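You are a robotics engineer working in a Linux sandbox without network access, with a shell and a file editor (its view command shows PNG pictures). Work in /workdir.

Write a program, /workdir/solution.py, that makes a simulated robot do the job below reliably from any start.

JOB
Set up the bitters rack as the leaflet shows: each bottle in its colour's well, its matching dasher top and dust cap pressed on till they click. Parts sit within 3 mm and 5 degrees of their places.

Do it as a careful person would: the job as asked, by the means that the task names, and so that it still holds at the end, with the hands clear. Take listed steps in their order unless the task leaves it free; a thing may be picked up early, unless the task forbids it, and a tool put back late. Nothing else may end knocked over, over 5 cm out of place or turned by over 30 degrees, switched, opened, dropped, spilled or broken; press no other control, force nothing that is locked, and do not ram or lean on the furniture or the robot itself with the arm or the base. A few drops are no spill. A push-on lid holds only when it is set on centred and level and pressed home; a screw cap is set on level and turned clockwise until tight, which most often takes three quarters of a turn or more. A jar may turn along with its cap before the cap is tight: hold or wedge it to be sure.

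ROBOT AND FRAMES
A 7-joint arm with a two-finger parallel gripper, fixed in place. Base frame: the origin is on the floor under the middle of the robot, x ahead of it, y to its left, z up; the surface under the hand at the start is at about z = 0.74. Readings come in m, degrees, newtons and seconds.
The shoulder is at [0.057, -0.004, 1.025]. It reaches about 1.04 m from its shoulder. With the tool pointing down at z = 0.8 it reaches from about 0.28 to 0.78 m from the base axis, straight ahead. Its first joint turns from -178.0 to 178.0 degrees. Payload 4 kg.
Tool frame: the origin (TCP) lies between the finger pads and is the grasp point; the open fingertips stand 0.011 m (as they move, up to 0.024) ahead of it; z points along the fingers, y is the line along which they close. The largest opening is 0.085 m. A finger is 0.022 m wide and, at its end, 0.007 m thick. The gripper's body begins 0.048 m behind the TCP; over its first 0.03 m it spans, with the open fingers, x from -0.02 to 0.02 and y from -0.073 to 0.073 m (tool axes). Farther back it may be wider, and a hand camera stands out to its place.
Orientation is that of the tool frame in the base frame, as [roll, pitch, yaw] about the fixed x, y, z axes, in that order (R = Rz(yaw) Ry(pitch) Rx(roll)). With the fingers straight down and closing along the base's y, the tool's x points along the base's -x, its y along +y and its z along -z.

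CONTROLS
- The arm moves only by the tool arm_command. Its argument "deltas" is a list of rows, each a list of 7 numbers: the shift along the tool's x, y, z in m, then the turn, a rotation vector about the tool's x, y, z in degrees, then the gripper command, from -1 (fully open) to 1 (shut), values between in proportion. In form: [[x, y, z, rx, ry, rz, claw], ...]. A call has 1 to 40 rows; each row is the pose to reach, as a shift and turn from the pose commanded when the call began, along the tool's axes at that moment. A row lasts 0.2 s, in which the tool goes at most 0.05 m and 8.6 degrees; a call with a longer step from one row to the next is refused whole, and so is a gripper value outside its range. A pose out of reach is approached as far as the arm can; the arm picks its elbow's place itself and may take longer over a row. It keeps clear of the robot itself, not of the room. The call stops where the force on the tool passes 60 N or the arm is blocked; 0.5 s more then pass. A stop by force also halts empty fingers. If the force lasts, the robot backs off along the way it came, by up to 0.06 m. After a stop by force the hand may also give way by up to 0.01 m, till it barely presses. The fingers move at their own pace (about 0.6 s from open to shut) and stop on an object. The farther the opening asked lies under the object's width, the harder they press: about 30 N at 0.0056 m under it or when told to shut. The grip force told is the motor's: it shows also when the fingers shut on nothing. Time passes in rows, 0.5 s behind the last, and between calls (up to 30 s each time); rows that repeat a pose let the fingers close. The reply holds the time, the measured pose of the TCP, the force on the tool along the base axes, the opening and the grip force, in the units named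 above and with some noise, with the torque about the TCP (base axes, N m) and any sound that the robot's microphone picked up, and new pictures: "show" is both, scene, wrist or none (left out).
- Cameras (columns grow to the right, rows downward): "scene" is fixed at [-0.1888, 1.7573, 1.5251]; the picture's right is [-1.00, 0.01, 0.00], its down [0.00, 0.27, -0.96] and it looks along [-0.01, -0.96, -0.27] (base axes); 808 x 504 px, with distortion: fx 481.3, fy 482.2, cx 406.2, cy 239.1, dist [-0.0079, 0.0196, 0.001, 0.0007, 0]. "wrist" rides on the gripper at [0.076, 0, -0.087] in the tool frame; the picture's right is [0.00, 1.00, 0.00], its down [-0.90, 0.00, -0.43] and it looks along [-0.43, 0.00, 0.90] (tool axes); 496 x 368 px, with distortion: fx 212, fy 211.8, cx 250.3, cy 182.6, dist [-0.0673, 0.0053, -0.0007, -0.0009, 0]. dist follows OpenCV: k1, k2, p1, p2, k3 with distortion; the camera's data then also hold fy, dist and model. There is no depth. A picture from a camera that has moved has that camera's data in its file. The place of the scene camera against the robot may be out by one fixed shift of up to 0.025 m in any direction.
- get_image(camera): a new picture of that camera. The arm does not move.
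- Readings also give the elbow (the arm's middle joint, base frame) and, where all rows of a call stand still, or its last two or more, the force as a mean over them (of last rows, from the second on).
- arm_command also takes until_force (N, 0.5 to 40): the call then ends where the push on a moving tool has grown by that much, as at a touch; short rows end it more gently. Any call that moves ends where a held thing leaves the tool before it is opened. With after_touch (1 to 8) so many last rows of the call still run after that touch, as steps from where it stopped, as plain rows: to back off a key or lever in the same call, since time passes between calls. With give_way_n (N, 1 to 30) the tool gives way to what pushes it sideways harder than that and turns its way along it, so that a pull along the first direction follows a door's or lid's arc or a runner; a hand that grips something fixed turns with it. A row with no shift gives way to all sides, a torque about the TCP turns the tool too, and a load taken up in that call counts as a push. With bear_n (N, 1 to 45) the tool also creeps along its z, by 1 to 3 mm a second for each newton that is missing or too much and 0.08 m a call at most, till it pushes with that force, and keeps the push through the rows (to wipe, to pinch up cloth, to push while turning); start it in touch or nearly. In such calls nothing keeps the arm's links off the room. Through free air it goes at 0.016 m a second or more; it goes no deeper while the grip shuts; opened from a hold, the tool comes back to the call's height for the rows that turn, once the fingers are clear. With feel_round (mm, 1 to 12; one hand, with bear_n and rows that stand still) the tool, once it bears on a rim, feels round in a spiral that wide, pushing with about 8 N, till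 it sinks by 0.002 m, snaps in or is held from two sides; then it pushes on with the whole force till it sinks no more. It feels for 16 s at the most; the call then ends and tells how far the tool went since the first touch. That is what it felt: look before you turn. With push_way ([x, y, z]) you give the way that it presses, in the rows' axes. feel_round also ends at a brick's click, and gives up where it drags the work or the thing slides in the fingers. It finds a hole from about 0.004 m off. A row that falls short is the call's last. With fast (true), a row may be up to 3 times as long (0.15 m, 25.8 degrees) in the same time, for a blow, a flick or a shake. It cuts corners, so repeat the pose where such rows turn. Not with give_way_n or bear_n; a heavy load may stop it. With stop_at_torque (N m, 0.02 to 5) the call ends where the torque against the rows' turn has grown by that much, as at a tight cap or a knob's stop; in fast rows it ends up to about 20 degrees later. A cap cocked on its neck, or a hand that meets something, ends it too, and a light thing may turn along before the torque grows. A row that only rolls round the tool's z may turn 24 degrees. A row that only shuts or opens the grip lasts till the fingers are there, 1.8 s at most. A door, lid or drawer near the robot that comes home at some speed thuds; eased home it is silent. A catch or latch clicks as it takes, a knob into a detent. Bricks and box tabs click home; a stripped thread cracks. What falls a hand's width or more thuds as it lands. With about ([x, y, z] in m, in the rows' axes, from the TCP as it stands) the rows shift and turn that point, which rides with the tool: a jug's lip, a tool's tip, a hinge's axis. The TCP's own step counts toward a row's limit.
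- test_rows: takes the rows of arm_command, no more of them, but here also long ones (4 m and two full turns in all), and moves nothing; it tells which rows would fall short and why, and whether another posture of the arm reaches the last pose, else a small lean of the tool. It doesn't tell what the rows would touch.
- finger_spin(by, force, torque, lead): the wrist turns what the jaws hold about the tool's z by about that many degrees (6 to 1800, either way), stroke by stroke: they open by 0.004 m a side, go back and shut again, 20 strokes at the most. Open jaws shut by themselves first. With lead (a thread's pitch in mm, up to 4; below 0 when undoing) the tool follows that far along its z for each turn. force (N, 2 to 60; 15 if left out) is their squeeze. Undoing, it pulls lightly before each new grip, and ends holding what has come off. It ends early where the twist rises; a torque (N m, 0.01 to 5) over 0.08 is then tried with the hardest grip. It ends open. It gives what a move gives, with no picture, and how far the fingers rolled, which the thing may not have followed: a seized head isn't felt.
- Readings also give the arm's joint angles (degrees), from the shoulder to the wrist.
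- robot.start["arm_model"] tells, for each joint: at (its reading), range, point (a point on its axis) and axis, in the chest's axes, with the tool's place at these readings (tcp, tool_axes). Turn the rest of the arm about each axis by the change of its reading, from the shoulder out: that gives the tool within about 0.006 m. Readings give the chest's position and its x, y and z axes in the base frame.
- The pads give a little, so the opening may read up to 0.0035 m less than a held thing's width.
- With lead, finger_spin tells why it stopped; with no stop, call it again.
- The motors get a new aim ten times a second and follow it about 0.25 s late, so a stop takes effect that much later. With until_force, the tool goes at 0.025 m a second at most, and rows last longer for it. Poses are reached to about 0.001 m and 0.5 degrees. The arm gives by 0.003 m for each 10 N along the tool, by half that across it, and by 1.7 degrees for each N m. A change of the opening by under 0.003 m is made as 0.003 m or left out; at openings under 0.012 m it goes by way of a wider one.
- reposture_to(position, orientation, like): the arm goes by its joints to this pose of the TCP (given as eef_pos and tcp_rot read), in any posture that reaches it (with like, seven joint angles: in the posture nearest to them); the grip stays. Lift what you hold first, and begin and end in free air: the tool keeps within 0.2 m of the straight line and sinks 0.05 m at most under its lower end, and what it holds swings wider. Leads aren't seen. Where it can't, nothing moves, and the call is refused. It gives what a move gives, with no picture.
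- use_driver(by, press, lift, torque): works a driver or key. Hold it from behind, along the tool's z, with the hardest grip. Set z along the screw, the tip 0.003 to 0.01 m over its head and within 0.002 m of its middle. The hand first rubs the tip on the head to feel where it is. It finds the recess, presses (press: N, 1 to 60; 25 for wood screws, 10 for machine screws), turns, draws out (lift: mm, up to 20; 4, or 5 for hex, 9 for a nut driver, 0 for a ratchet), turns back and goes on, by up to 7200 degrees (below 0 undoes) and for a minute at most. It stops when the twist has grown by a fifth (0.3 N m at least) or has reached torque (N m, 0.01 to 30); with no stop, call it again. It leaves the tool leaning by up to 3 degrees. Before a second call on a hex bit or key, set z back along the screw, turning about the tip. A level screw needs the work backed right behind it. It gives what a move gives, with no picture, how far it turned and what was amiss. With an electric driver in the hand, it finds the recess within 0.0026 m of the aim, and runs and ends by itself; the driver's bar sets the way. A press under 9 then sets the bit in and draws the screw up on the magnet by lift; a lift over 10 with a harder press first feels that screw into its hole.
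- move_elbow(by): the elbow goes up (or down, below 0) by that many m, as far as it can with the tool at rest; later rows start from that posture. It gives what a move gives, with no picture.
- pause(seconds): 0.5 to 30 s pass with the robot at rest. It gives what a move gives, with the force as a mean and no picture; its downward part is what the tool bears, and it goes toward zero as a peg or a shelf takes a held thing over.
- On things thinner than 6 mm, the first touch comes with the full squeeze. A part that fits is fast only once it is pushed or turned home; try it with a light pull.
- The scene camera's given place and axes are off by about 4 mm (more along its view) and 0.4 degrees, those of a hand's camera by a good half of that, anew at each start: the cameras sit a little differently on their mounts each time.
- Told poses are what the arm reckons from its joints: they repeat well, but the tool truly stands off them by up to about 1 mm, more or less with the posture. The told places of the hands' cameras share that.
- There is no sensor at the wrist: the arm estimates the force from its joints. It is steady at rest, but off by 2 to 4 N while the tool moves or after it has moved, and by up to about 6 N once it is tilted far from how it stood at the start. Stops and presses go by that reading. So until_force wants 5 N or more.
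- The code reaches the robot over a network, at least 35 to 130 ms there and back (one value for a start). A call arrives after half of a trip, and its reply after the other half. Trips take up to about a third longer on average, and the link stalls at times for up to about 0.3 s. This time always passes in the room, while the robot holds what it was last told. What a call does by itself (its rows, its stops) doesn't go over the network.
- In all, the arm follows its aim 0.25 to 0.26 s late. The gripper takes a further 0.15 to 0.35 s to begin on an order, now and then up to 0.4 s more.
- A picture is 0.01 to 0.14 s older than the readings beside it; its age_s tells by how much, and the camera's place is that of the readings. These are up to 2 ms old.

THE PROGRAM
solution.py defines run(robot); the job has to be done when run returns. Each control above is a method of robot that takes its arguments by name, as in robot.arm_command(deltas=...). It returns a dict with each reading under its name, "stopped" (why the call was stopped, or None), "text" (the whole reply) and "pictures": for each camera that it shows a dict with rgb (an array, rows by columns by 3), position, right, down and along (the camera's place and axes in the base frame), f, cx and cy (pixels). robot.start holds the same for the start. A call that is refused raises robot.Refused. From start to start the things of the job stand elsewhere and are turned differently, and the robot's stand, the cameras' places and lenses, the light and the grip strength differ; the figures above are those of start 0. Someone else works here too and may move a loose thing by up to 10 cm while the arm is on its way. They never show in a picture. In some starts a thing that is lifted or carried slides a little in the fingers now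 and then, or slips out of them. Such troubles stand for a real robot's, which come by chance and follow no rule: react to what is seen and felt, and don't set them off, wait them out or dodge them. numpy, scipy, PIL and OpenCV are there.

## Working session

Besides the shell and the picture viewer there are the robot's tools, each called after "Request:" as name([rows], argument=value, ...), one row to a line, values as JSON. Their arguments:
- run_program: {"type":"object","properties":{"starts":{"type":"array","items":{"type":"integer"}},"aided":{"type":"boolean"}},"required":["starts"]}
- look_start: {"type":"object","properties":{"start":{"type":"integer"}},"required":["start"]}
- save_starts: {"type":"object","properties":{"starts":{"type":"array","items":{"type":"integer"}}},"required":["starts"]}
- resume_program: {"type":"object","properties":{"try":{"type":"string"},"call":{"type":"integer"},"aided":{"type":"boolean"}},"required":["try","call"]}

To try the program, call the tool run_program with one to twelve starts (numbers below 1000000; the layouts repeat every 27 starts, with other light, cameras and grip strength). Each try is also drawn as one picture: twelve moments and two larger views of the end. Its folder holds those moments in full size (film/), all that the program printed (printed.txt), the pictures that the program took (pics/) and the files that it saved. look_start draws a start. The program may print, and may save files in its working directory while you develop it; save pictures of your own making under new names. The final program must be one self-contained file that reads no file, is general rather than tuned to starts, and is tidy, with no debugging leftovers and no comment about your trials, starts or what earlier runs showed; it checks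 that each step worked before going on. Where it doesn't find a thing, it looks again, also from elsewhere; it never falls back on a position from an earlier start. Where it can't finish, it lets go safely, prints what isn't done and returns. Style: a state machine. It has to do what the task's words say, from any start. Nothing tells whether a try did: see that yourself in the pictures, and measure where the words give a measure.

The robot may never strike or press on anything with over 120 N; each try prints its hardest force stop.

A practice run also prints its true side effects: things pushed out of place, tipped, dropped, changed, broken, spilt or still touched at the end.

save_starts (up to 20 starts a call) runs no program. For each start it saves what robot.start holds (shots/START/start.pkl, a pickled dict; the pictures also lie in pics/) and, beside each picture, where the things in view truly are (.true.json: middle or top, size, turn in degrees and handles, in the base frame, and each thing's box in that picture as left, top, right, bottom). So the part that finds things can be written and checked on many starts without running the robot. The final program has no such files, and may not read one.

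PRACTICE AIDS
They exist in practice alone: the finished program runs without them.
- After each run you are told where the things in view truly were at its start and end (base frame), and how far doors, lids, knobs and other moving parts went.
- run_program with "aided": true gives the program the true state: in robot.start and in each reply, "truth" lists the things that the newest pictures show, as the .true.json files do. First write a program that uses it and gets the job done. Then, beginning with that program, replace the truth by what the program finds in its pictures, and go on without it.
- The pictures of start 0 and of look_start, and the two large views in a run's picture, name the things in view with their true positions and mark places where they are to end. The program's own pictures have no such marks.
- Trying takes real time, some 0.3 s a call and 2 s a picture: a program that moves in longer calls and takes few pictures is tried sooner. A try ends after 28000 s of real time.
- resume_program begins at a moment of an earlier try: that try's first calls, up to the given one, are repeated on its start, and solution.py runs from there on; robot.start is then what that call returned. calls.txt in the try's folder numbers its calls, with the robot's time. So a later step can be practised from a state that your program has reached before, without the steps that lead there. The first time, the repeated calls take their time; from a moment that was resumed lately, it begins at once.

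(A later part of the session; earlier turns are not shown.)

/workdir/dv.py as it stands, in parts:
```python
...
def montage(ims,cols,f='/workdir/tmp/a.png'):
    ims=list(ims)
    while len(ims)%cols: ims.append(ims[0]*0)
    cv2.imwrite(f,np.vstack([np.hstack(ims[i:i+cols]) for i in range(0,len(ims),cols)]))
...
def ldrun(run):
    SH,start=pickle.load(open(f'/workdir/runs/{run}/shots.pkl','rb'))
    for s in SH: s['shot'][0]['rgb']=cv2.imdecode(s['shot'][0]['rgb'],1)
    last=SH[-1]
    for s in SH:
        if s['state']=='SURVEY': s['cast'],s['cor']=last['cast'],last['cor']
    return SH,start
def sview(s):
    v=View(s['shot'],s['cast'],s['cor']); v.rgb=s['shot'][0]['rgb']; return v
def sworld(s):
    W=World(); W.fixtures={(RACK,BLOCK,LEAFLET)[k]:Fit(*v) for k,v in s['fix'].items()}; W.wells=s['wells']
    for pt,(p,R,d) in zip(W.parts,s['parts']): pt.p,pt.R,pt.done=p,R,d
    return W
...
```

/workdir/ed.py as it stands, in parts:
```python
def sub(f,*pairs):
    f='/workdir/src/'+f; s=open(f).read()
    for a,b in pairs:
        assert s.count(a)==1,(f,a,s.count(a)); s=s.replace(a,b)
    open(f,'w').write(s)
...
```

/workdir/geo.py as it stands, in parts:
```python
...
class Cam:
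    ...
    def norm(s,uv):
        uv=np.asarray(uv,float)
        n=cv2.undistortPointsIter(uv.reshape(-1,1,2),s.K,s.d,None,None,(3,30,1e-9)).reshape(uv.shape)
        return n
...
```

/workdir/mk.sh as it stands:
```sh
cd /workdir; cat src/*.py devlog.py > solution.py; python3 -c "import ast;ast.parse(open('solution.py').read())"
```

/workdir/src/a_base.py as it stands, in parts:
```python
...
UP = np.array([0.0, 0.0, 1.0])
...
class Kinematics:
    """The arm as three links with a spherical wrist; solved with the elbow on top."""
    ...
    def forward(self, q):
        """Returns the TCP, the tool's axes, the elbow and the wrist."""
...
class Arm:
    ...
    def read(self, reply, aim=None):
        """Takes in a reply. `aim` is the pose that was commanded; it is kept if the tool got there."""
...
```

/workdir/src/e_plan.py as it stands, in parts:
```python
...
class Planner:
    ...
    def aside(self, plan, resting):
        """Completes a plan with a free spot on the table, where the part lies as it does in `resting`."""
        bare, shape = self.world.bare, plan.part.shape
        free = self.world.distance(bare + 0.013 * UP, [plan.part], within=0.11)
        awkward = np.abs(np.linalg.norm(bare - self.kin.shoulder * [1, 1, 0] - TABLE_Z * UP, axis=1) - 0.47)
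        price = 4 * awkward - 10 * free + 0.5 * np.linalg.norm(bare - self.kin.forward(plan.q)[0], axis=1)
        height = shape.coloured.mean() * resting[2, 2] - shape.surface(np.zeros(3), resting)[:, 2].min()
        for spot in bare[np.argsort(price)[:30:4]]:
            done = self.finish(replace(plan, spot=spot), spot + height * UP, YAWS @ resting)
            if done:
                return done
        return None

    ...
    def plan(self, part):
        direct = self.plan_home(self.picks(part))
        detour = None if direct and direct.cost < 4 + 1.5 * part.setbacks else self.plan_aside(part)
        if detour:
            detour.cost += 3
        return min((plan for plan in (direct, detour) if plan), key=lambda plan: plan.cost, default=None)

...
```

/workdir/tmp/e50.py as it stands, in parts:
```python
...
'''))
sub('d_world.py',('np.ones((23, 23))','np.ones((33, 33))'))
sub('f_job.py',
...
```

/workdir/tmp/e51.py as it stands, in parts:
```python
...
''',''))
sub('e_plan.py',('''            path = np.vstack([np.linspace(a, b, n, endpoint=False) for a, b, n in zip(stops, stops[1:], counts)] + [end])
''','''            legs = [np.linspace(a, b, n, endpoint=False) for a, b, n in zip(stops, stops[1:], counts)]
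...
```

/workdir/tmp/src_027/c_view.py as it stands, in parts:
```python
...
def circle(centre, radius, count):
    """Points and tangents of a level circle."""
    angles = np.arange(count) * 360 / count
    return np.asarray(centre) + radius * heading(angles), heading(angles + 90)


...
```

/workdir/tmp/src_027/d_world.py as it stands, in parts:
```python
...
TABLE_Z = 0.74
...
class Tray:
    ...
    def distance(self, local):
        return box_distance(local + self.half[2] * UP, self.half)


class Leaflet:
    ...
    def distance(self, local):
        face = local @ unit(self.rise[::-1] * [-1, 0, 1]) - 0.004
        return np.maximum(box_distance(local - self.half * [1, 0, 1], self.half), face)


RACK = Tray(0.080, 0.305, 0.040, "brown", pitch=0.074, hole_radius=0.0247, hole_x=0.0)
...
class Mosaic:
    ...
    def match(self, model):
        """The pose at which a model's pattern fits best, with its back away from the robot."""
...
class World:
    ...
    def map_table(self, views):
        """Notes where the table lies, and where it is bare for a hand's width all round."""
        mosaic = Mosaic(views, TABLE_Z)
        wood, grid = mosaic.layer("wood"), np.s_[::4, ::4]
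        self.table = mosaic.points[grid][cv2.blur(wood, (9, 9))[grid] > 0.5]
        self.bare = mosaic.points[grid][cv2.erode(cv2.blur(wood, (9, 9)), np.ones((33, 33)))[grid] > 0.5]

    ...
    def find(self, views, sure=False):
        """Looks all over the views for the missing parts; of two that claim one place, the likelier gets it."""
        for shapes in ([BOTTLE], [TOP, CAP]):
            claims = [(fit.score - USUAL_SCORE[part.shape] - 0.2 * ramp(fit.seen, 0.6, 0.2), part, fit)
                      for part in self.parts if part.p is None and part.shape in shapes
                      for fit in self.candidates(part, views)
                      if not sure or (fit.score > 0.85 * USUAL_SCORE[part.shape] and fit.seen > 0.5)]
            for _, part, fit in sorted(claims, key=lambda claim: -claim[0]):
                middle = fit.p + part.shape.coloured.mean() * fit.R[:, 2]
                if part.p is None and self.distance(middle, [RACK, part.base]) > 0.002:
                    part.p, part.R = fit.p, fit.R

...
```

```bash
cd /workdir; cat src/f_job.py; cat devlog.py
```

```text
# ---------------------------------------------------------------------------- the job

MOST_SETBACKS = 8
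MOST_SEARCHES = 2
MOST_REFUSALS = 3
TOUCH, BUMP = 7.0, 15.0  # newtons
PUSHES = (24.0, 38.0)
PROBES = np.vstack([np.zeros(3), 0.002 * heading([0, 180, 60, 240, 120, 300])])  # round a home, if the rim is met


class State(Enum):
    SURVEY = auto()
    CHOOSE = auto()
    SEARCH = auto()
    APPROACH = auto()
    GRASP = auto()
    CARRY = auto()
    ALIGN = auto()
    INSERT = auto()
    RELEASE = auto()
    PRESS = auto()
    VERIFY = auto()
    SET_DOWN = auto()
    RECOVER = auto()
    INSPECT = auto()
    FINISH = auto()
    DONE = auto()


class Job:
    """The state machine. Each state is a method of the same name that returns the next state."""

    def __init__(self, robot):
        self.arm, self.world = Arm(robot), World()
        self.planner = Planner(self.arm.kin, self.world)
        self.cast = self.correction = self.plan = None
        self.refusals = self.inspections = 0

    def run(self):
        state = State.SURVEY
        while state is not State.DONE:
            state = self.step(state)

    def step(self, state):
        try:
            return getattr(self, state.name.lower())()
        except Slip:
            self.arm.holding = False
            return State.RECOVER
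        except self.arm.robot.Refused as refusal:
            print(f"The robot refused an order: {refusal}")
            self.refusals += 1
            if self.refusals > MOST_REFUSALS:
                return State.DONE if state is State.FINISH else State.FINISH
            return State.SET_DOWN if self.arm.holding else State.CHOOSE if self.world.wells else State.SURVEY

    # ------------------------------------------------------------------------ looking and moving

    def shoot(self):
        arm = self.arm
        arm.stay(show="wrist")
        return arm.reply["pictures"]["wrist"], arm.p, arm.R, arm.width

    def view(self, shot):
        return View(shot, self.cast, self.correction)

    def look(self):
        view = self.view(self.shoot())
        if self.arm.holding:
            view.cover(self.plan.part.shape.surface(*self.held_pose()))
        return view

    def vantage(self, azimuth, radius):
        """A tool pose for looking down at the table; close to the robot the camera looks back a little."""
        foot = self.arm.kin.shoulder * [1, 1, 0]
        lean = np.interp(radius, [0.36, 0.56], [12, 30])
        return foot + radius * heading(azimuth) + (TABLE_Z + 0.29) * UP, tool_frame(azimuth, lean)

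    def azimuth(self, p):
        return bearing(p - self.arm.kin.shoulder)

    def sweep(self, azimuths, radius):
        """Takes pictures along an arc round the shoulder, from its nearer end on."""
        azimuths = sorted(azimuths, reverse=bool(self.azimuth(self.arm.p) > np.mean(azimuths)))
        self.travel(*self.vantage(azimuths[0], radius))
        shots = []
        for azimuth in azimuths:
            self.arm.line(*self.vantage(azimuth, radius))
            shots.append(self.shoot())
        return shots

    def held_pose(self):
        return self.plan.part_at(self.arm.p, self.arm.R)

    def load(self):
        """Points on the hand and on what it holds, in the tool frame."""
        points = hand_body(self.plan.hold.width if self.arm.holding else self.arm.opening)[0]
        if self.arm.holding:
            points = np.vstack([points, self.plan.part.shape.surface(*self.plan.part_at(np.zeros(3), np.eye(3)))])
        return points

    def gripping(self):
        hold = self.plan.hold
        return (hold.width - 0.0045 if hold.final else 0.004) < self.arm.width < hold.width + 0.0045

    def aloft(self, p, R):
        """The place above a tool pose at which the hand and its load clear all parts."""
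        return self.planner.above(p, R, max(self.planner.level() - lowest_point(p, R, self.load()), 0))

    def rise(self):
        arm = self.arm
        high = self.aloft(arm.p, arm.R)
        if high[2] - arm.p[2] > STAND_OFF and np.hypot(*(high - arm.p)[:2]) > 0.003:
            arm.line(arm.p + STAND_OFF * UP, pace=0.02, rest=0)
        if high[2] - arm.p[2] > 0.003:
            arm.line(high, pace=0.025)

    def travel(self, p, R):
        """Goes through the free air over the parts to a place above a pose; tells whether it got there."""
        arm = self.arm
        self.rise()
        p = self.aloft(p, R)
        q = arm.kin.inverse(p, R)[0]
        path = self.planner.route(arm.q, q, self.load()) if np.abs(q - arm.q).max() > 25 else []
        while len(path) > 1:
            most = self.planner.stretch(path)
            choices = np.unique(np.clip([most + 3, most, 2 * most // 3, most // 3], 1, len(path) - 1))
            steps = next((n for n in sorted(choices, key=lambda n: (n > most, -n)) if arm.swing(path[n])), None)
            if steps is None:
                steps = 1
                arm.line(*arm.kin.forward(path[1])[:2])
            if arm.stopped:
                self.rise()
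                return False
            path = path[steps:]
        arm.line(p, R, pace=0.03)
        return np.linalg.norm(arm.p - p) < 0.01

    def lower(self, p, R=None, force=TOUCH):
        """Goes to a pose slowly, until something is touched; returns how far above it the tool is."""
        self.arm.line(p, R, pace=0.005, until_force=force)
        return self.arm.p[2] - p[2]

    def descend(self, p, R):
        """Goes down through what should be free air; tells whether it was."""
        self.lower(p, R, BUMP)
        return not self.arm.stopped

    def touch_down(self):
        """Goes straight down until what the hand holds rests on something."""
        arm = self.arm
        self.lower(arm.p - (lowest_point(arm.p, arm.R, self.load()) - TABLE_Z + 0.01) * UP)

    def let_go(self, opening):
        self.arm.holding = False
        self.arm.grip(opening)

    def notice(self, view):
        """Gives up the places of parts that the view shows to be gone; tells whether there were any."""
        gone = self.world.missing_from(view)
        for part in gone:
            self.lose(part, part.p)
        return bool(gone)

    def lose(self, part, trace):
        """Marks a part as missing, with all that sat on it."""
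        for other in self.world.parts:
            if other.base is part and other.done:
                self.lose(other, trace)
        part.lose(trace)

    # ------------------------------------------------------------------------ finding things

    def survey(self):
        """Finds the rack, the other fixtures and the parts, and how the camera sits on the hand."""
        world = self.world
        self.arm.grip(FULL_OPENING)
        shots, self.correction, covered = [], np.zeros(6), []
        for azimuths in (range(-66, 45, 22), (66, 88, 110), (-88, -110, -132)):
            shots += self.sweep(azimuths, 0.56)
            covered += azimuths
            self.cast = colour_cast([shot[0] for shot in shots])
            rack = find_fixture(RACK, [self.view(shot) for shot in shots])
            if rack:
                break
        else:
            return State.FINISH
        around = self.azimuth(rack.p) + np.array([-44, -22, 0, 22, 44])
        beyond = [azimuth for azimuth in around if not min(covered) - 12 < azimuth < max(covered) + 12]
        shots += self.sweep(beyond, 0.56) if beyond else []
        shots += self.sweep(around, 0.37)
        views = [self.view(shot) for shot in shots]
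        world.fixtures = {model: fit for model in (RACK, BLOCK, LEAFLET) if (fit := find_fixture(model, views))}
        world.fixtures.setdefault(RACK, rack)
        trays = [(model, fit) for model, fit in world.fixtures.items() if model is not LEAFLET]
        self.correction = calibrate(views, trays)
        for view in views:
            view.mount(self.correction)
        for model in world.fixtures:
            world.refit(model, views)
        world.map_table(views)
        world.read_labels(views)
        if not world.wells:
            world.read_labels([self.view(shot) for shot in self.sweep(around, 0.46)])
        world.find(views)
        return State.CHOOSE if world.wells else State.FINISH

    def search(self):
        """Looks for a missing part: from where the hand is, round its last place, then all over."""
        world, part = self.world, self.sought()
        part.searches += 1
        self.rise()
        self.arm.grip(FULL_OPENING)
        centre = self.azimuth(world.fixtures[RACK].p)
        arcs = [(centre + np.arange(-55, 56, 22), radius) for radius in (0.48, 0.64, 0.37)]
        if part.trace is not None:
            radius = np.clip(np.hypot(*(part.trace - self.arm.kin.shoulder)[:2]) - 0.06, 0.4, 0.66)
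            arcs.insert(0, (self.azimuth(part.trace) + np.array([-12, 12]), radius))
        seen = []
        for arc in [None] + arcs:
            views = [self.view(shot) for shot in self.sweep(*arc)] if arc else [self.look()]
            for view in views:
                self.notice(view)
            world.find(views, sure=True)
            if part.p is not None:
                return State.CHOOSE
            seen += views
        world.find(seen)
        return State.CHOOSE

    def due(self):
        """The parts of the leaflet's first step that is not finished and not given up."""
        for shape in (BOTTLE, TOP, CAP):
            parts = [part for part in self.world.parts if part.shape is shape and not part.done
                     and self.world.has_home(part) and part.setbacks < MOST_SETBACKS
                     and (part.p is not None or part.searches < MOST_SEARCHES)]
            if parts:
                return parts
        return []

    def sought(self):
        """A missing part that is to be looked for now."""
        fresh = [part for part in self.world.parts
                 if part.p is None and part.searches == 0 and part.setbacks < MOST_SETBACKS]
        due = self.due()
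        return next(iter(fresh or (due if all(part.p is None for part in due) else [])), None)

    def choose(self):
        """Picks the next move: a part to its home, or a part out of the way."""
        if self.sought():
            return State.SEARCH
        due = [part for part in self.due() if part.p is not None]
        if not due:
            return State.INSPECT
        self.plan = self.planner.next_move(due)
        if self.plan is None:
            for part in due:
                part.setbacks += 2
                self.lose(part, part.p)
            return State.CHOOSE
        self.arm.clicked = False
        return State.APPROACH

    # ------------------------------------------------------------------------ taking a part

    def approach(self):
        """Goes over the part in two steps, and measures it after each."""
        arm, plan, part = self.arm, self.plan, self.plan.part
        self.rise()
        arm.grip(plan.opening)
        for move, gap in ((self.travel, 0.0), (self.descend, STAND_OFF)):
            p, R = plan.tool_at(part.p, part.R)
            arrived = move(p + gap * UP, R)
            view = self.look()
            if arrived and not self.world.observe(part, view):
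                self.lose(part, part.p)
            if self.notice(view) or part.p is None:
                return State.CHOOSE
            if not arrived or not self.planner.still_free(plan, p, R):
                part.setbacks += 1
                return State.CHOOSE
        return State.RELEASE if self.world.is_home(part) and plan.spot is None else State.GRASP

    def grasp(self):
        """Goes down round the part and shuts the fingers."""
        arm, plan, part = self.arm, self.plan, self.plan.part
        p, R = plan.tool_at(part.p, part.R)
        arm.line(p + STAND_OFF * UP, R, pace=0.02, rest=0)
        if self.lower(p, R) > 0.004:
            return State.RECOVER
        if arm.stopped:
            arm.line(arm.p + 0.001 * UP)
        arm.grip(0.0)
        if not self.gripping():
            return State.RECOVER
        off = (part.p + part.R @ plan.contact - arm.p) @ arm.R[:, 1]
        plan.regrip(arm.p, arm.R, part.p - off * arm.R[:, 1], part.R)
        arm.holding, plan.source, part.p = True, (part.p, part.R), None
        return State.CARRY

    def recover(self):
        """After a failed grasp or a slip: opens the hand and has the part looked for."""
        self.let_go(self.plan.opening)
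        self.lose(self.plan.part, self.arm.p)
        self.arm.pause(1.5)
        return State.CHOOSE

    # ------------------------------------------------------------------------ putting it in

    def hover(self):
        """Where the held part's origin waits. A leaning hand keeps a cap back, so that it hides no collar."""
        plan, handling = self.plan, HANDLING[self.plan.part.shape]
        back = -plan.goal_R @ plan.grip_R[:, 2]
        way = back / back[2] if plan.part.shape is CAP and back[2] > 0.7 else UP
        return self.world.home(plan.part) + (handling.depth + handling.hover) * way

    def carry(self):
        """Takes the part over its home, or over the spot where it is to wait."""
        plan = self.plan
        there = self.travel(*plan.tool_at(self.hover() if plan.spot is None else plan.spot, plan.goal_R))
        return State.ALIGN if there and plan.spot is None else State.SET_DOWN

    def measure_grip(self, view):
        """Finds how the part lies between the fingers; tells whether it could.

        A picture tells little about the distance along its line of sight. So the fit is weighed
        against what the grasp told, and against the ways in which the part can have slid down.
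        """
        arm, plan, part = self.arm, self.plan, self.plan.part
        p, R = self.held_pose()
        contact, (x, y, z) = p + R @ plan.contact, arm.R.T
        fits = []
        for slip in (1, 4):
            moves = freedoms([0.0015 * slip * x, 0.0004 * y, 0.0015 * slip * z],
                             [2.0 * slip * y, 0.5 * np.cross(y, R[:, 2])])
            fits.append(refine(part.shape, [view], p, R, moves, part.colour, pivot=contact,
                               pull=0.004, passes=(1.0, 0.6, 0.2)))
        fit = fits[1] if fits[1].edges > fits[0].edges + 0.07 else fits[0]
        if not fit.tracked:
            return False
        sight, (bias, doubt) = unit(contact - view.eye), HANDLING[part.shape].ranging
        moved = fit.p + fit.R @ plan.contact - contact - bias * sight
        slide = max(np.linalg.norm(np.cross(moved, sight)), abs(moved @ sight) - 2 * doubt)
        ways = np.array([UP, R @ plan.source[1].T @ UP])
        prior = 0.0005 ** 2 * np.eye(3) + slide ** 2 * ways.T @ ways
        noise = 0.0005 ** 2 * np.eye(3) + doubt ** 2 * np.outer(sight, sight)
        contact = contact + prior @ np.linalg.solve(prior + noise, moved)
        if angle_between(fit.R[:, 2], R[:, 2]) > plan.hold.wobble:
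            R = fit.R
        plan.regrip(arm.p, arm.R, contact - R @ plan.contact, R)
        return True

    def measure_home(self, view):
        """Measures the well or the part that the held one goes onto; tells whether it may be there."""
        part = self.plan.part
        view.cover(part.shape.surface(*self.held_pose()))
        if part.base is None:
            self.world.refit(RACK, [view])
            return True
        base = part.base
        fit = refine(base.shape, [view], base.p, np.eye(3), level_freedoms(0.001), base.colour,
                     self.world.shade(base), pull=0.01)
        if fit.edges > 0.25:
            base.p = base.p + HANDLING[part.shape].trust * (fit.p - base.p)
        return fit.edges > 0.25 or fit.hidden

    def align(self):
        """Brings the part upright over its home, by what the camera shows of both."""
        arm, plan = self.arm, self.plan
        for _ in range(3):
            if not self.descend(*plan.tool_at(self.hover(), plan.goal_R)):
                return State.SET_DOWN
            view = self.view(self.shoot())
            if not self.gripping() or not self.measure_grip(view):
                return State.SET_DOWN
            if not self.measure_home(view):
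                self.lose(plan.part.base, plan.part.base.p)
                return State.SET_DOWN
            p, R = self.held_pose()
            plan.goal_R = frame_along(UP, R[:, 0])
            if angle_between(R[:, 2], UP) > 8:
                self.plan = self.planner.homeward(replace(plan, q=arm.q), plan.goal_R) or plan
                return State.SET_DOWN if self.plan is plan else State.CARRY
            if np.linalg.norm(p - self.hover()) < 0.004 and angle_between(R[:, 2], UP) < 4:
                break
        return State.INSERT

    def insert(self):
        """Lowers the part into its home until it rests; where it lands on the rim, tries close by."""
        arm, plan, handling = self.arm, self.plan, HANDLING[self.plan.part.shape]
        home, ahead = self.world.home(plan.part), turn(2, bearing(arm.R @ -CAMERA_AT))
        for probe in PROBES:
            p, R = plan.tool_at(home + ahead @ probe, plan.goal_R)
            if not self.descend(p + (handling.depth + 0.008) * UP, R):
                break
            short = self.lower(p - 0.008 * UP, R, handling.force) - 0.008
            if short < 0.4 * handling.depth:
                return State.RELEASE
            arm.line(arm.p + max(handling.depth + 0.008 - short, 0.004) * UP, pace=0.01, rest=0)
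        return State.SET_DOWN

    def release(self):
        """Leaves the part in its home."""
        part = self.plan.part
        self.let_go(self.plan.release)
        part.p, part.R = self.world.home(part), np.eye(3)
        return State.PRESS if part.base else State.VERIFY

    def press(self):
        """Presses a top or a cap down with the fingertips, till it clicks or bears a firm push."""
        arm, part = self.arm, self.plan.part
        handling, down = HANDLING[part.shape], -UP @ arm.R
        tip = fingertip_reach(handling.straddle)
        touch = [0.01 * down[0], 0, tip] if down[2] > 0.75 else [0.011 * np.sign(down[0]), 0, tip - 0.003]
        p = self.world.home(part) + handling.crown * UP - arm.R @ touch
        arm.line(p + 0.012 * UP, pace=0.012)
        arm.grip(handling.straddle)
        for force in PUSHES:
            short = self.lower(p - 0.04 * UP, force=force) - 0.04
            if arm.clicked:
                break
        arm.line(p + 0.012 * UP, pace=0.012)
        arm.grip(self.plan.release)
        if arm.clicked or abs(short) < 0.003:
            return State.VERIFY
        self.lose(part, part.p)
        return State.CHOOSE

    def verify(self):
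        """Checks by a picture that the part sits in its home."""
        part = self.plan.part
        self.arm.line(self.plan.tool_at(part.p, self.plan.goal_R)[0] + STAND_OFF * UP, pace=0.015)
        fit = self.world.polish(part, [self.look()], part.p, part.R, shift=0.001)
        part.p, part.R = fit.p, fit.R
        part.done = fit.edges > 0.25 and self.world.is_home(part)
        if not part.done:
            self.lose(part, part.p)
        return State.CHOOSE

    def set_down(self):
        """Puts the held part on a free spot of the table, or else back, to be taken anew."""
        arm, world, part = self.arm, self.world, self.plan.part
        part.setbacks += 1
        for _ in range(3):
            if self.plan.spot is None:
                p, R = self.plan.source
                self.plan = (self.planner.aside(replace(self.plan, q=arm.q), R)
                             or replace(self.plan, spot=p, goal_R=R, release=self.plan.opening))
            p, R = self.plan.tool_at(self.plan.spot, self.plan.goal_R)
            if self.travel(p, R):
                break
            world.bare = world.bare[np.linalg.norm(world.bare - self.plan.spot, axis=1) > 0.08]
            self.plan.spot = None
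        if self.plan.spot is None or self.descend(p + 0.02 * UP, R):
            self.touch_down()
        p, R = self.held_pose()[0], self.plan.goal_R
        part.p, part.R = p + (world.floor(p) - part.shape.surface(p, R)[:, 2].min()) * UP, R
        self.let_go(self.plan.release)
        arm.line(arm.p + STAND_OFF * UP, pace=0.015)
        if not world.observe(part, self.look()):
            self.lose(part, part.p)
        return State.CHOOSE

    # ------------------------------------------------------------------------ the end

    def inspect(self):
        """Looks the rack over from the front, and goes back to work if something is amiss."""
        rack = self.world.fixtures[RACK]
        self.inspections += 1
        radius = max(np.hypot(*(rack.p - self.arm.kin.shoulder)[:2]) - 0.12, 0.4)
        shots = self.sweep(self.azimuth(rack.p) + np.array([-8, 8]), radius)
        amiss = [self.notice(self.view(shot)) for shot in shots]
        return State.CHOOSE if any(amiss) and self.inspections < 3 else State.FINISH

    def finish(self):
        """Leaves the hand empty and clear, and tells what is not done."""
        left = [str(part) for part in self.world.parts if not part.done]
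        print("Not done: " + ", ".join(left) if left else "The rack is set up.")
        if self.arm.holding:
            self.touch_down()
            self.let_go(self.plan.opening)
        self.rise()
        return State.DONE


def run(robot):
    Job(robot).run()


# ======================= development logging (not part of the final program)
import pickle as _pk, time as _tm, traceback as _tb
_L=open('log.txt','w'); _SH=[]; _ST={'state':None}
def _log(*a): print(*a,file=_L); _L.flush()
def _r(v,n=4): return None if v is None else np.round(v,n).tolist()
_NM={'bottle':('bitters bottle',0.064),'dasher top':('dasher top',0.004),'dust cap':('dust cap',0.015)}
def _err(job,shape,p,R):
    T=[t for t in _ST.get('truth') or [] if t['name']==_NM[shape.name][0]]
    if not T: return ''
    c=p+_NM[shape.name][1]*R[:,2]; t=min(T,key=lambda t:np.linalg.norm(c-t['centre']))
    return f"err{_r((c-t['centre'])*1e3,1)} tilt {angle_between(R[:,2],UP):.1f}/{t['tilt']}"
_read=Arm.read
def _read2(self,reply,aim=None):
    try: _read(self,reply,aim)
    finally:
        if reply.get('truth'): _ST['truth']=reply['truth']
        _ST['n']=_ST.get('n',-1)+1
        extra={k:v for k,v in reply.items() if k not in('stopped','text','time_s','eef_pos','tcp_rot','wrist_force','mean force','wrist_torque','width','finger_force','joint angles','elbow','chest position','chest axes','pictures','arm_model','truth') and not k.startswith('joints allow') and not k.startswith('stopped in')}
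        _log(f"    #{_ST['n']} t{reply['time_s']} p{_r(self.p)} w{self.width} F{_r(reply['wrist_force'],1)} q{np.round(self.q).astype(int).tolist()}",('STOP:'+self.stopped[15:50]) if self.stopped else '',extra or '')
        if self.stopped and 'changed by' not in self.stopped and 'left the' not in self.stopped: _ST['ev'].append(f"STOP {self.stopped[15:50]}@{_ST['n']}")
        if 'thud' in str(reply.get('heard')): _ST['ev'].append(f"thud@{_ST['n']}")
        if aim is not None: _CM.append((aim,self.p,self.R,bool(self.stopped),_ST['state']))
Arm.read=_read2
_CM=[]
_swing=Arm.swing
def _swing2(self,q):
    ok=_swing(self,q)
    if not ok: _log('  SWING REFUSED',_r(q,0)); _ST['ev'].append(f"refused@{_ST['n']}")
    return ok
Arm.swing=_swing2
_shoot=Job.shoot
def _shoot2(self):
    s=_shoot(self); pic=dict(s[0]); pic['rgb']=cv2.imencode('.png',pic['rgb'])[1]
    pl=self.plan
    _SH.append(dict(n=_ST['n'],state=_ST['state'],shot=(pic,*s[1:]),truth=self.arm.reply.get('truth'),cast=self.cast,cor=self.correction,holding=self.arm.holding,
       parts=[(p.p,p.R,p.done) for p in self.world.parts],fix={(RACK,BLOCK,LEAFLET).index(m):(f.p,f.R) for m,f in self.world.fixtures.items()},wells=self.world.wells,
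       plan=pl and (self.world.parts.index(pl.part),pl.contact,pl.grip_p,pl.grip_R,pl.hold.width)))
    _log(f'  shot {len(_SH)-1}'); return s
Job.shoot=_shoot2
_refine=refine
def refine(model,views,p,R,moves,material,hidden=None,pivot=None,pull=0.0,passes=(1.0,0.3),rounds=8):
    f=_refine(model,views,p,R,moves,material,hidden,pivot,pull,passes,rounds)
    if _ST['state'] in('ALIGN','VERIFY','INSPECT'):
        _log(f"  fit {getattr(model,'name','tray')} d{_r((f.p-p)*1e3,1)} a{angle_between(f.R[:,2],R[:,2]):.1f} e{f.edges:.2f} m{f.material:.2f}",_err(None,model,f.p,f.R) if hasattr(model,'name') else '')
    return f
_rt=Planner.route
def _rt2(self,start,end,load):
    path=_rt(self,start,end,load); p,R=self.kin.forward(path)[:2]; low=lowest_point(p,R,load)
    sag=low.min()-min(self.level(),low[0],low[-1]); room=min(self.world.distance(p[:,None]+load@transposed(R)).min(),self.arm_room(path).min())
    _log(f"  route n{len(path)} sag {sag:.3f} room {room:.3f}")
    if sag<-0.0081 or room<0.0119: _ST['ev'].append(f"tight{sag:.3f}/{room:.3f}@{_ST['n']}")
    return path
Planner.route=_rt2
_mg=Job.measure_grip
def _mg2(self,view):
    ok=_mg(self,view); _log('  grip',ok,_err(None,self.plan.part.shape,*self.held_pose())); return ok
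Job.measure_grip=_mg2
_obs=World.observe
def _obs2(self,part,view):
    p,R=part.p,part.R; ok=_obs(self,part,view); _log(f"  observe {ok} d{_r((part.p-p)*1e3,1)} a{angle_between(part.axis,R[:,2]):.1f}",_err(None,part.shape,part.p,part.R)); return ok
World.observe=_obs2
_lose=Part.lose
def _lose2(self,trace): _log('  LOSE',self,_r(trace,3)); _ST['ev'].append(f"lose {self} in {_ST['state']}"); _lose(self,trace)
Part.lose=_lose2; _ST['ev']=[]
_step=Job.step
def _step2(self,state):
    _ST['state']=state.name; t0=_tm.process_time(); pl=self.plan
    _log(f"{state.name} {pl.part if pl and state.name not in('CHOOSE','SEARCH') else ''}")
    nxt=_step(self,state); pl=self.plan
    if state.name in('SURVEY','SEARCH'):
        _log('  cor',_r(self.correction),self.world.wells,{type(m).__name__:(_r(f.p,3),round(float(bearing(f.R[:,0])),1)) for m,f in self.world.fixtures.items()})
        for p in self.world.parts: _log('  ',p,_r(p.p,3),None if p.p is None else _r(p.axis,2))
    if nxt.name=='APPROACH':
        _log(f"  plan {pl.part} cost {pl.cost:.1f} beta {np.degrees(np.arctan2(pl.grip_R[2,0],-pl.grip_R[2,2])):.0f} w {pl.hold.width} open {pl.opening:.3f} spot {_r(pl.spot,3)}")
        if pl.spot is not None: _ST['ev'].append(f'aside {pl.part}')
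    ok={'SURVEY':'CHOOSE','CHOOSE':'APPROACH INSPECT','APPROACH':'GRASP','GRASP':'CARRY','CARRY':'ALIGN SET_DOWN','ALIGN':'INSERT','INSERT':'RELEASE','RELEASE':'PRESS VERIFY','PRESS':'VERIFY','VERIFY':'CHOOSE','INSPECT':'FINISH','FINISH':'DONE','SEARCH':'CHOOSE','RECOVER':'CHOOSE','SET_DOWN':'CHOOSE'}
    if nxt.name not in ok.get(state.name,''): _ST['ev'].append(f"{state.name}>{nxt.name}@{_ST['n']}")
    if state.name=='VERIFY' and not pl.part.done: _ST['ev'].append(f"notdone {pl.part}@{_ST['n']}")
    _log(f"  cpu {_tm.process_time()-t0:.1f}")
    return nxt
Job.step=_step2
_run=run
def run(robot):
    try: _run(robot)
    except Exception: print(_tb.format_exc()[-900:])
    finally:
        _pk.dump((_SH,{k:v for k,v in robot.start.items() if k not in('pictures',)}),open('shots.pkl','wb')); _pk.dump(_CM,open('cmd.pkl','wb')); _log('EVENTS',_ST['ev']); print(f"cpu {_tm.process_time():.0f}",'; '.join(e for e in _ST['ev'] if not any(k in e for k in ('thud','RECOVER','>SEARCH'))).replace(' dasher top','T').replace(' dust cap','C').replace(' bottle','B')[:600])
```

```bash
cd /workdir; ls runs | tail -30; python3 - <<'E'
import glob,re,ast,numpy as np,collections
D=collections.defaultdict(list)
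for f in sorted(glob.glob('runs/02[3-7]*/**/log.txt',recursive=True)):
    st=None
    for l in open(f):
        if l[0].isupper(): st=l.split()[0]
        m=re.match(r'  fit (.*) d(\[.*?\]) a\S+ e(\S+)',l)
        if m and st=='VERIFY': D[m[1]].append((np.linalg.norm(ast.literal_eval(m[2])),float(m[3]),f))
for k,v in D.items():
    d=np.array([x[0] for x in v]); print(k,len(d),np.percentile(d,[50,90,99]).round(2),sorted([(round(x[0],1),x[1],x[2][5:18]) for x in v])[-5:])
E
```

```text
024_start16
024_start22
024_start25
024_start5
024_start7
025_start1
025_start11
025_start19
025_start22
025_start25
025_start3
025_start5
025_start7
026_start1
026_start11
026_start13
026_start19
026_start22
026_start26
026_start4
026_start7
027_start50
027_start51
027_start52
027_start53
027_start54
027_start55
027_start56
027_start57
027_start58
bottle 150 [0.64 1.21 7.01] [(np.float64(2.7), 0.52, '024_start22/l'), (np.float64(3.0), 0.53, '023_start12/l'), (np.float64(3.7), 0.5, '025_start1/lo'), (np.float64(10.2), 0.47, '026_start13/l'), (np.float64(11.7), 0.54, '027_start52/l')]
dasher top 135 [0.82 1.6  3.69] [(np.float64(2.1), 0.49, '026_start11/l'), (np.float64(2.2), 0.52, '024_start12/l'), (np.float64(2.5), 0.59, '023_start14/l'), (np.float64(4.3), 0.63, '026_start26/l'), (np.float64(6.2), 0.57, '027_start53/l')]
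dust cap 127 [0.42 1.1  1.7 ] [(np.float64(1.5), 0.57, '026_start22/l'), (np.float64(1.6), 0.57, '026_start19/l'), (np.float64(1.6), 0.59, '024_start22/l'), (np.float64(1.7), 0.55, '026_start1/lo'), (np.float64(4.6), 0.68, '026_start4/lo')]
```

```bash
cd /workdir; f=$(ls runs/027_start52/log.txt); grep -n -B14 -A25 "fit bottle d" $f | grep -A0 "" | awk '{print substr($0,1,170)}' | grep -n "VERIFY" | head; python3 - <<'E'
import re,ast,numpy as np
L=open('/workdir/runs/027_start52/log.txt').read().split('\n')
st=None
for i,l in enumerate(L):
    if l[:1].isupper(): st=l.split()[0]
    m=re.match(r'  fit (.*) d(\[.*?\]) a\S+ e(\S+)',l)
    if m and st=='VERIFY' and np.linalg.norm(ast.literal_eval(m[2]))>5:
        print('\n'.join(x[:170] for x in L[i-22:i+14]))
E
```

```text
27:138-VERIFY purple bottle
75:186-VERIFY orange bottle
124:235-VERIFY green bottle
174:285-VERIFY yellow bottle
234:345-VERIFY orange dasher top
275:405-VERIFY green dasher top
316:465-VERIFY purple dasher top
357:527-VERIFY yellow dasher top
  cpu 0.0
ALIGN yellow bottle
    #117 t271.1 p[0.6756, -0.0786, 0.9295] w0.0245 F[-0.2, 0.2, -0.3] q[-18, 33, -5, 93, -24, 30, 47]  
    #118 t271.8 p[0.6756, -0.0786, 0.9297] w0.0245 F[0.0, 0.2, -0.1] q[-18, 33, -5, 93, -24, 30, 47]  
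  shot 28
  fit bottle d[3.2, 1.0, -0.0] a1.5 e0.59 m0.00 
  fit bottle d[3.4, 1.0, -0.1] a1.6 e0.59 m0.00 
  grip True 
  fit tray d[-1.3, -0.9, 0.0] a0.0 e0.51 m0.80 
  cpu 0.3
INSERT yellow bottle
    #119 t273.5 p[0.6734, -0.0795, 0.9177] w0.0245 F[0.3, 0.9, -0.5] q[-18, 34, -6, 94, -24, 28, 48]  
    #120 t276.3 p[0.6745, -0.0793, 0.8798] w0.0245 F[-2.2, 0.6, 9.6] q[-20, 37, -8, 96, -25, 23, 51]  
  cpu 0.0
RELEASE yellow bottle
    #121 t278.3 p[0.6745, -0.0795, 0.8801] w0.0476 F[-0.1, -0.7, 1.2] q[-20, 37, -8, 96, -25, 23, 51]  
  cpu 0.0
VERIFY yellow bottle
    #122 t279.6 p[0.6731, -0.0792, 0.9124] w0.0476 F[0.8, -0.2, -0.1] q[-19, 34, -6, 94, -24, 27, 48]  
    #123 t280.4 p[0.6731, -0.0792, 0.912] w0.0476 F[0.8, -0.2, -0.2] q[-19, 34, -6, 94, -24, 27, 48]  
  shot 29
  fit bottle d[0.2, 0.2, 0.0] a0.0 e0.45 m0.00 
  fit bottle d[5.4, -8.1, -6.4] a4.5 e0.54 m0.00 
  cpu 0.3
CHOOSE 
  plan orange dasher top cost 0.9 beta 70 w 0.026 open 0.050 spot None
  cpu 4.1
APPROACH orange dasher top
    #124 t285.8 p[0.6729, -0.0797, 0.9268] w0.0476 F[0.8, 0.4, 0.4] q[-18, 33, -6, 94, -24, 30, 47]  
    #125 t287.1 p[0.6729, -0.0797, 0.9267] w0.0508 F[1.0, 0.3, 0.5] q[-18, 33, -6, 94, -24, 30, 47]  
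  route n25 sag -0.007 room 0.027
    #126 t290.8 p[0.765, -0.0872, 0.9314] w0.0508 F[-1.2, 0.2, 1.2] q[-1, 62, 2, 27, 12, 87, -3]  
    #127 t291.8 p[0.7651, -0.0873, 0.9314] w0.0508 F[-1.3, 0.3, 1.0] q[-1, 62, 2, 27, 12, 87, -3]  
    #128 t292.6 p[0.765, -0.0873, 0.9313] w0.0508 F[-1.1, 0.2, 1.2] q[-1, 62, 2, 27, 12, 87, -3]  
  shot 30
  observe True d[0.4, 0.7, 0.0] a4.1 
```

```bash
cd /workdir; cat > tmp/e52.py <<'E'
from ed import *
sub('e_plan.py',("""        price = 4 * awkward - 10 * free + 0.5 * np.linalg.norm(bare - self.kin.forward(plan.q)[0], axis=1)
""","""        outlying = np.linalg.norm(bare - self.world.table.mean(0), axis=1)
        price = 4 * awkward + 2 * outlying - 10 * free + 0.5 * np.linalg.norm(bare - self.kin.forward(plan.q)[0], axis=1)
"""))
sub('d_world.py',("""                if part.p is None and self.distance(middle, [RACK, part.base]) > 0.002:
""","""                if part.p is None and self.distance(middle, [part.base or RACK]) > 0.002:
"""))
E
python3 -c "exec(open('tmp/e52.py').read())"; awk 'length>120{print FILENAME": "FNR}' src/*.py; cat dv.py | head -60
```

```text
src/e_plan.py: 208
import glob,pickle,os,time,sys
exec(''.join(open(f).read() for f in sorted(glob.glob('/workdir/src/*.py'))))
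np.set_printoptions(precision=4,suppress=True,linewidth=200)
def shot(o): return (o['pictures']['wrist'],np.array(o['eef_pos']),Rotation.from_euler('xyz',o['tcp_rot'],degrees=True).as_matrix(),o['width'])
def ld(f): o=pickle.load(open(f,'rb')); return o.get('o',o)
def mkview(o,cast,cor):
    v=View(shot(o),cast,cor); v.rgb=o['pictures']['wrist']['rgb']; v.truth=o.get('truth'); return v
_x=np.load('/workdir/runs/005_start7/cal.npy'); COR7=np.r_[CAMERA_AXES@_x[:3],CAMERA_AXES@np.degrees(_x[3:])]; CAST7=np.float32([-0.02,0.04])
def zoom(v,P,half=0.04,n=300,sk=None,gamma=0.65,txt=''):
    c=v.project(np.array(P)[None])[0]; hp=max(half*v.focal[0]/max(((P-v.eye)@v.axes)[2],0.03),8); s=n/(2*hp)
    M=np.array([[s,0,n/2-s*c[0]],[0,s,n/2-s*c[1]]]); im=cv2.warpAffine(np.ascontiguousarray(v.rgb[...,::-1]),M,(n,n),flags=cv2.INTER_CUBIC); im=((im/255)**gamma*255).astype(np.uint8)
    for k,p,R in sk or []:
        if k is None: continue
        for u in v.project(k.edges@R.T+p): cv2.circle(im,tuple(np.int32((M@[*u,1])*16)),14,(255,255,0),-1,cv2.LINE_AA,4)
    cv2.putText(im,txt,(3,12),0,.42,(255,255,255)); return im
def montage(ims,cols,f='/workdir/tmp/a.png'):
    ims=list(ims)
    while len(ims)%cols: ims.append(ims[0]*0)
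    cv2.imwrite(f,np.vstack([np.hstack(ims[i:i+cols]) for i in range(0,len(ims),cols)]))
def ldworld(s):
    fx,wells,parts,table,bare=pickle.load(open(f'/workdir/tmp/world{s}.pkl','rb')); W=World(); W.fixtures={(RACK,BLOCK,LEAFLET)[k]:Fit(*v) for k,v in fx.items()}; W.wells=wells; W.table=table; W.bare=bare
    for pt,(p,R) in zip(W.parts,parts): pt.p,pt.R=p,R
    return W
def ldrun(run):
    SH,start=pickle.load(open(f'/workdir/runs/{run}/shots.pkl','rb'))
    for s in SH: s['shot'][0]['rgb']=cv2.imdecode(s['shot'][0]['rgb'],1)
    last=SH[-1]
    for s in SH:
        if s['state']=='SURVEY': s['cast'],s['cor']=last['cast'],last['cor']
    return SH,start
def sview(s):
    v=View(s['shot'],s['cast'],s['cor']); v.rgb=s['shot'][0]['rgb']; return v
def sworld(s):
    W=World(); W.fixtures={(RACK,BLOCK,LEAFLET)[k]:Fit(*v) for k,v in s['fix'].items()}; W.wells=s['wells']
    for pt,(p,R,d) in zip(W.parts,s['parts']): pt.p,pt.R,pt.done=p,R,d
    return W
def splan(s,W):
    i,c,gp,gR,w=s['plan']; return Plan(W.parts[i],Hold((),w,0,0),c,gp,gR,0)
```

```bash
cd /workdir; cat > tmp/e53.py <<'E'
from ed import *
sub('e_plan.py',("""        outlying = np.linalg.norm(bare - self.world.table.mean(0), axis=1)
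        price = 4 * awkward + 2 * outlying - 10 * free + 0.5 * np.linalg.norm(bare - self.kin.forward(plan.q)[0], axis=1)
""","""        outlying = np.linalg.norm(bare - self.world.table.mean(0), axis=1)  # a part that slips may roll far
        way = np.linalg.norm(bare - self.kin.forward(plan.q)[0], axis=1)
        price = 4 * awkward + 2 * outlying + 0.5 * way - 10 * free
"""))
E
python3 -c "exec(open('tmp/e53.py').read())"; awk 'length>120{print FILENAME": "FNR}' src/*.py
cat > t46.py <<'E'
exec(open('dv.py').read())
ims=[]
for run in ['027_start%d'%i for i in (50,51,52,53,54,55,56,57)]:
    SH,start=ldrun(run)
    V=[sview(s) for s in SH if s['state']=='SURVEY']
    s=[s for s in SH if s['state']!='SURVEY'][0]
    W=sworld(s); W.map_table(V); kin=Kinematics(start)
    bare=W.bare; free=W.distance(bare+0.013*UP,[],within=0.11)
    awk=np.abs(np.linalg.norm(bare-kin.shoulder*[1,1,0]-TABLE_Z*UP,axis=1)-0.47)
    out=np.linalg.norm(bare-W.table.mean(0),axis=1)
    im=np.zeros((360,400,3),np.uint8)+255
    px=lambda p:(int(200-p[1]*200),int(300-p[0]*200))
    for p in W.table: cv2.circle(im,px(p),2,(180,200,220),-1)
    for p in bare: cv2.circle(im,px(p),2,(100,150,200),-1)
    for m,f in W.fixtures.items():
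        for p in m.curves[0]@f.R.T+f.p: cv2.circle(im,px(p),1,(0,0,0),-1)
    for p in W.parts:
        if p.p is not None: cv2.circle(im,px(p.p),3,(0,120,0),-1)
    for k,c in((0,(0,0,255)),(2,(255,0,0))):
        for p in bare[np.argsort(4*awk+k*out-10*free)[:8:4]]: cv2.circle(im,px(p),4+k,c,1)
    cv2.drawMarker(im,px(W.table.mean(0)),(0,0,0)); cv2.drawMarker(im,px([0,0]),(0,0,255),1)
    cv2.putText(im,run,(3,12),0,.42,(0,0,0)); ims.append(im)
montage(ims,4)
E
python3 t46.py
```

```text
(no output)
```

View /workdir/tmp/a.png

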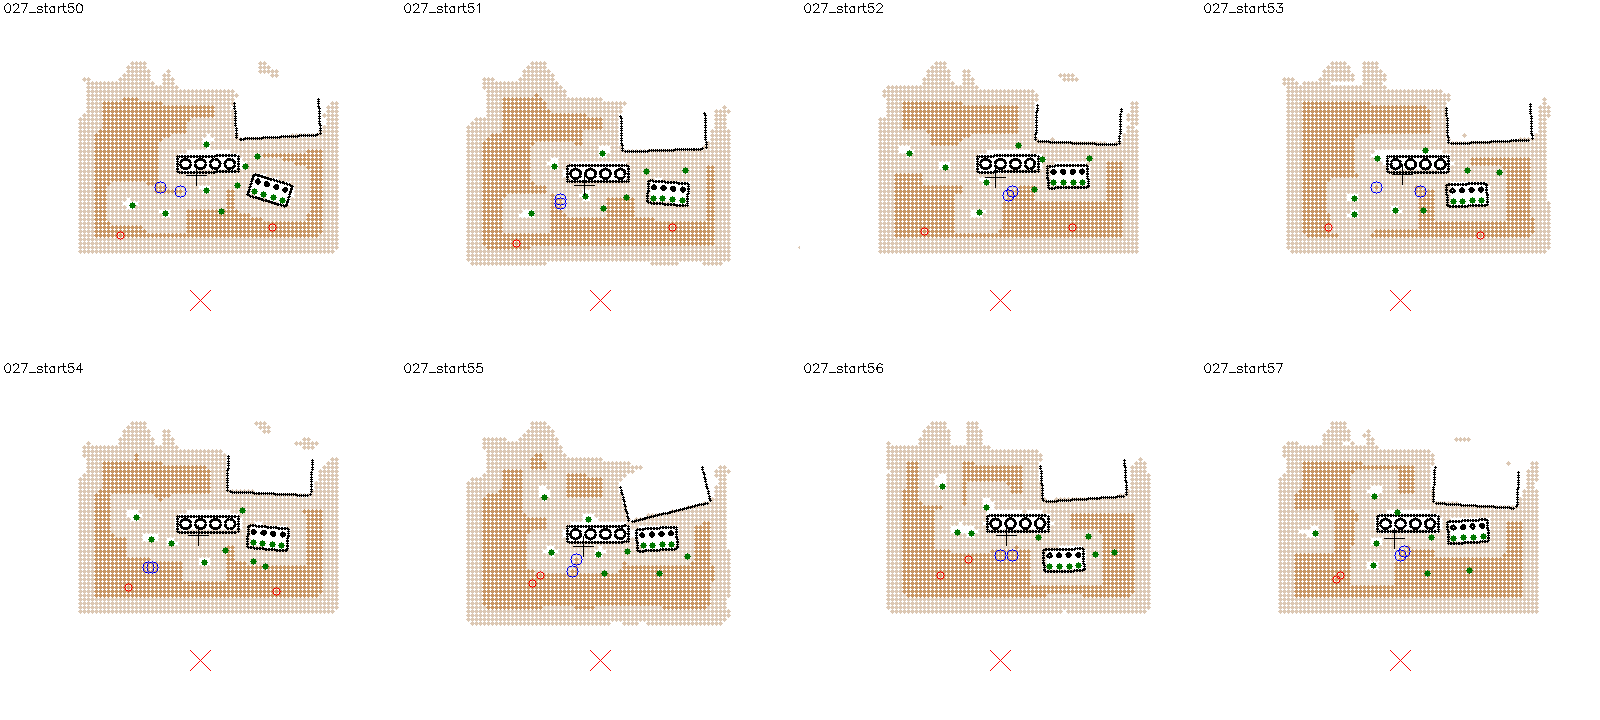

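```bash
cd /workdir; sh mk.sh; cp -r src tmp/src_028
```

```text
(no output)
```

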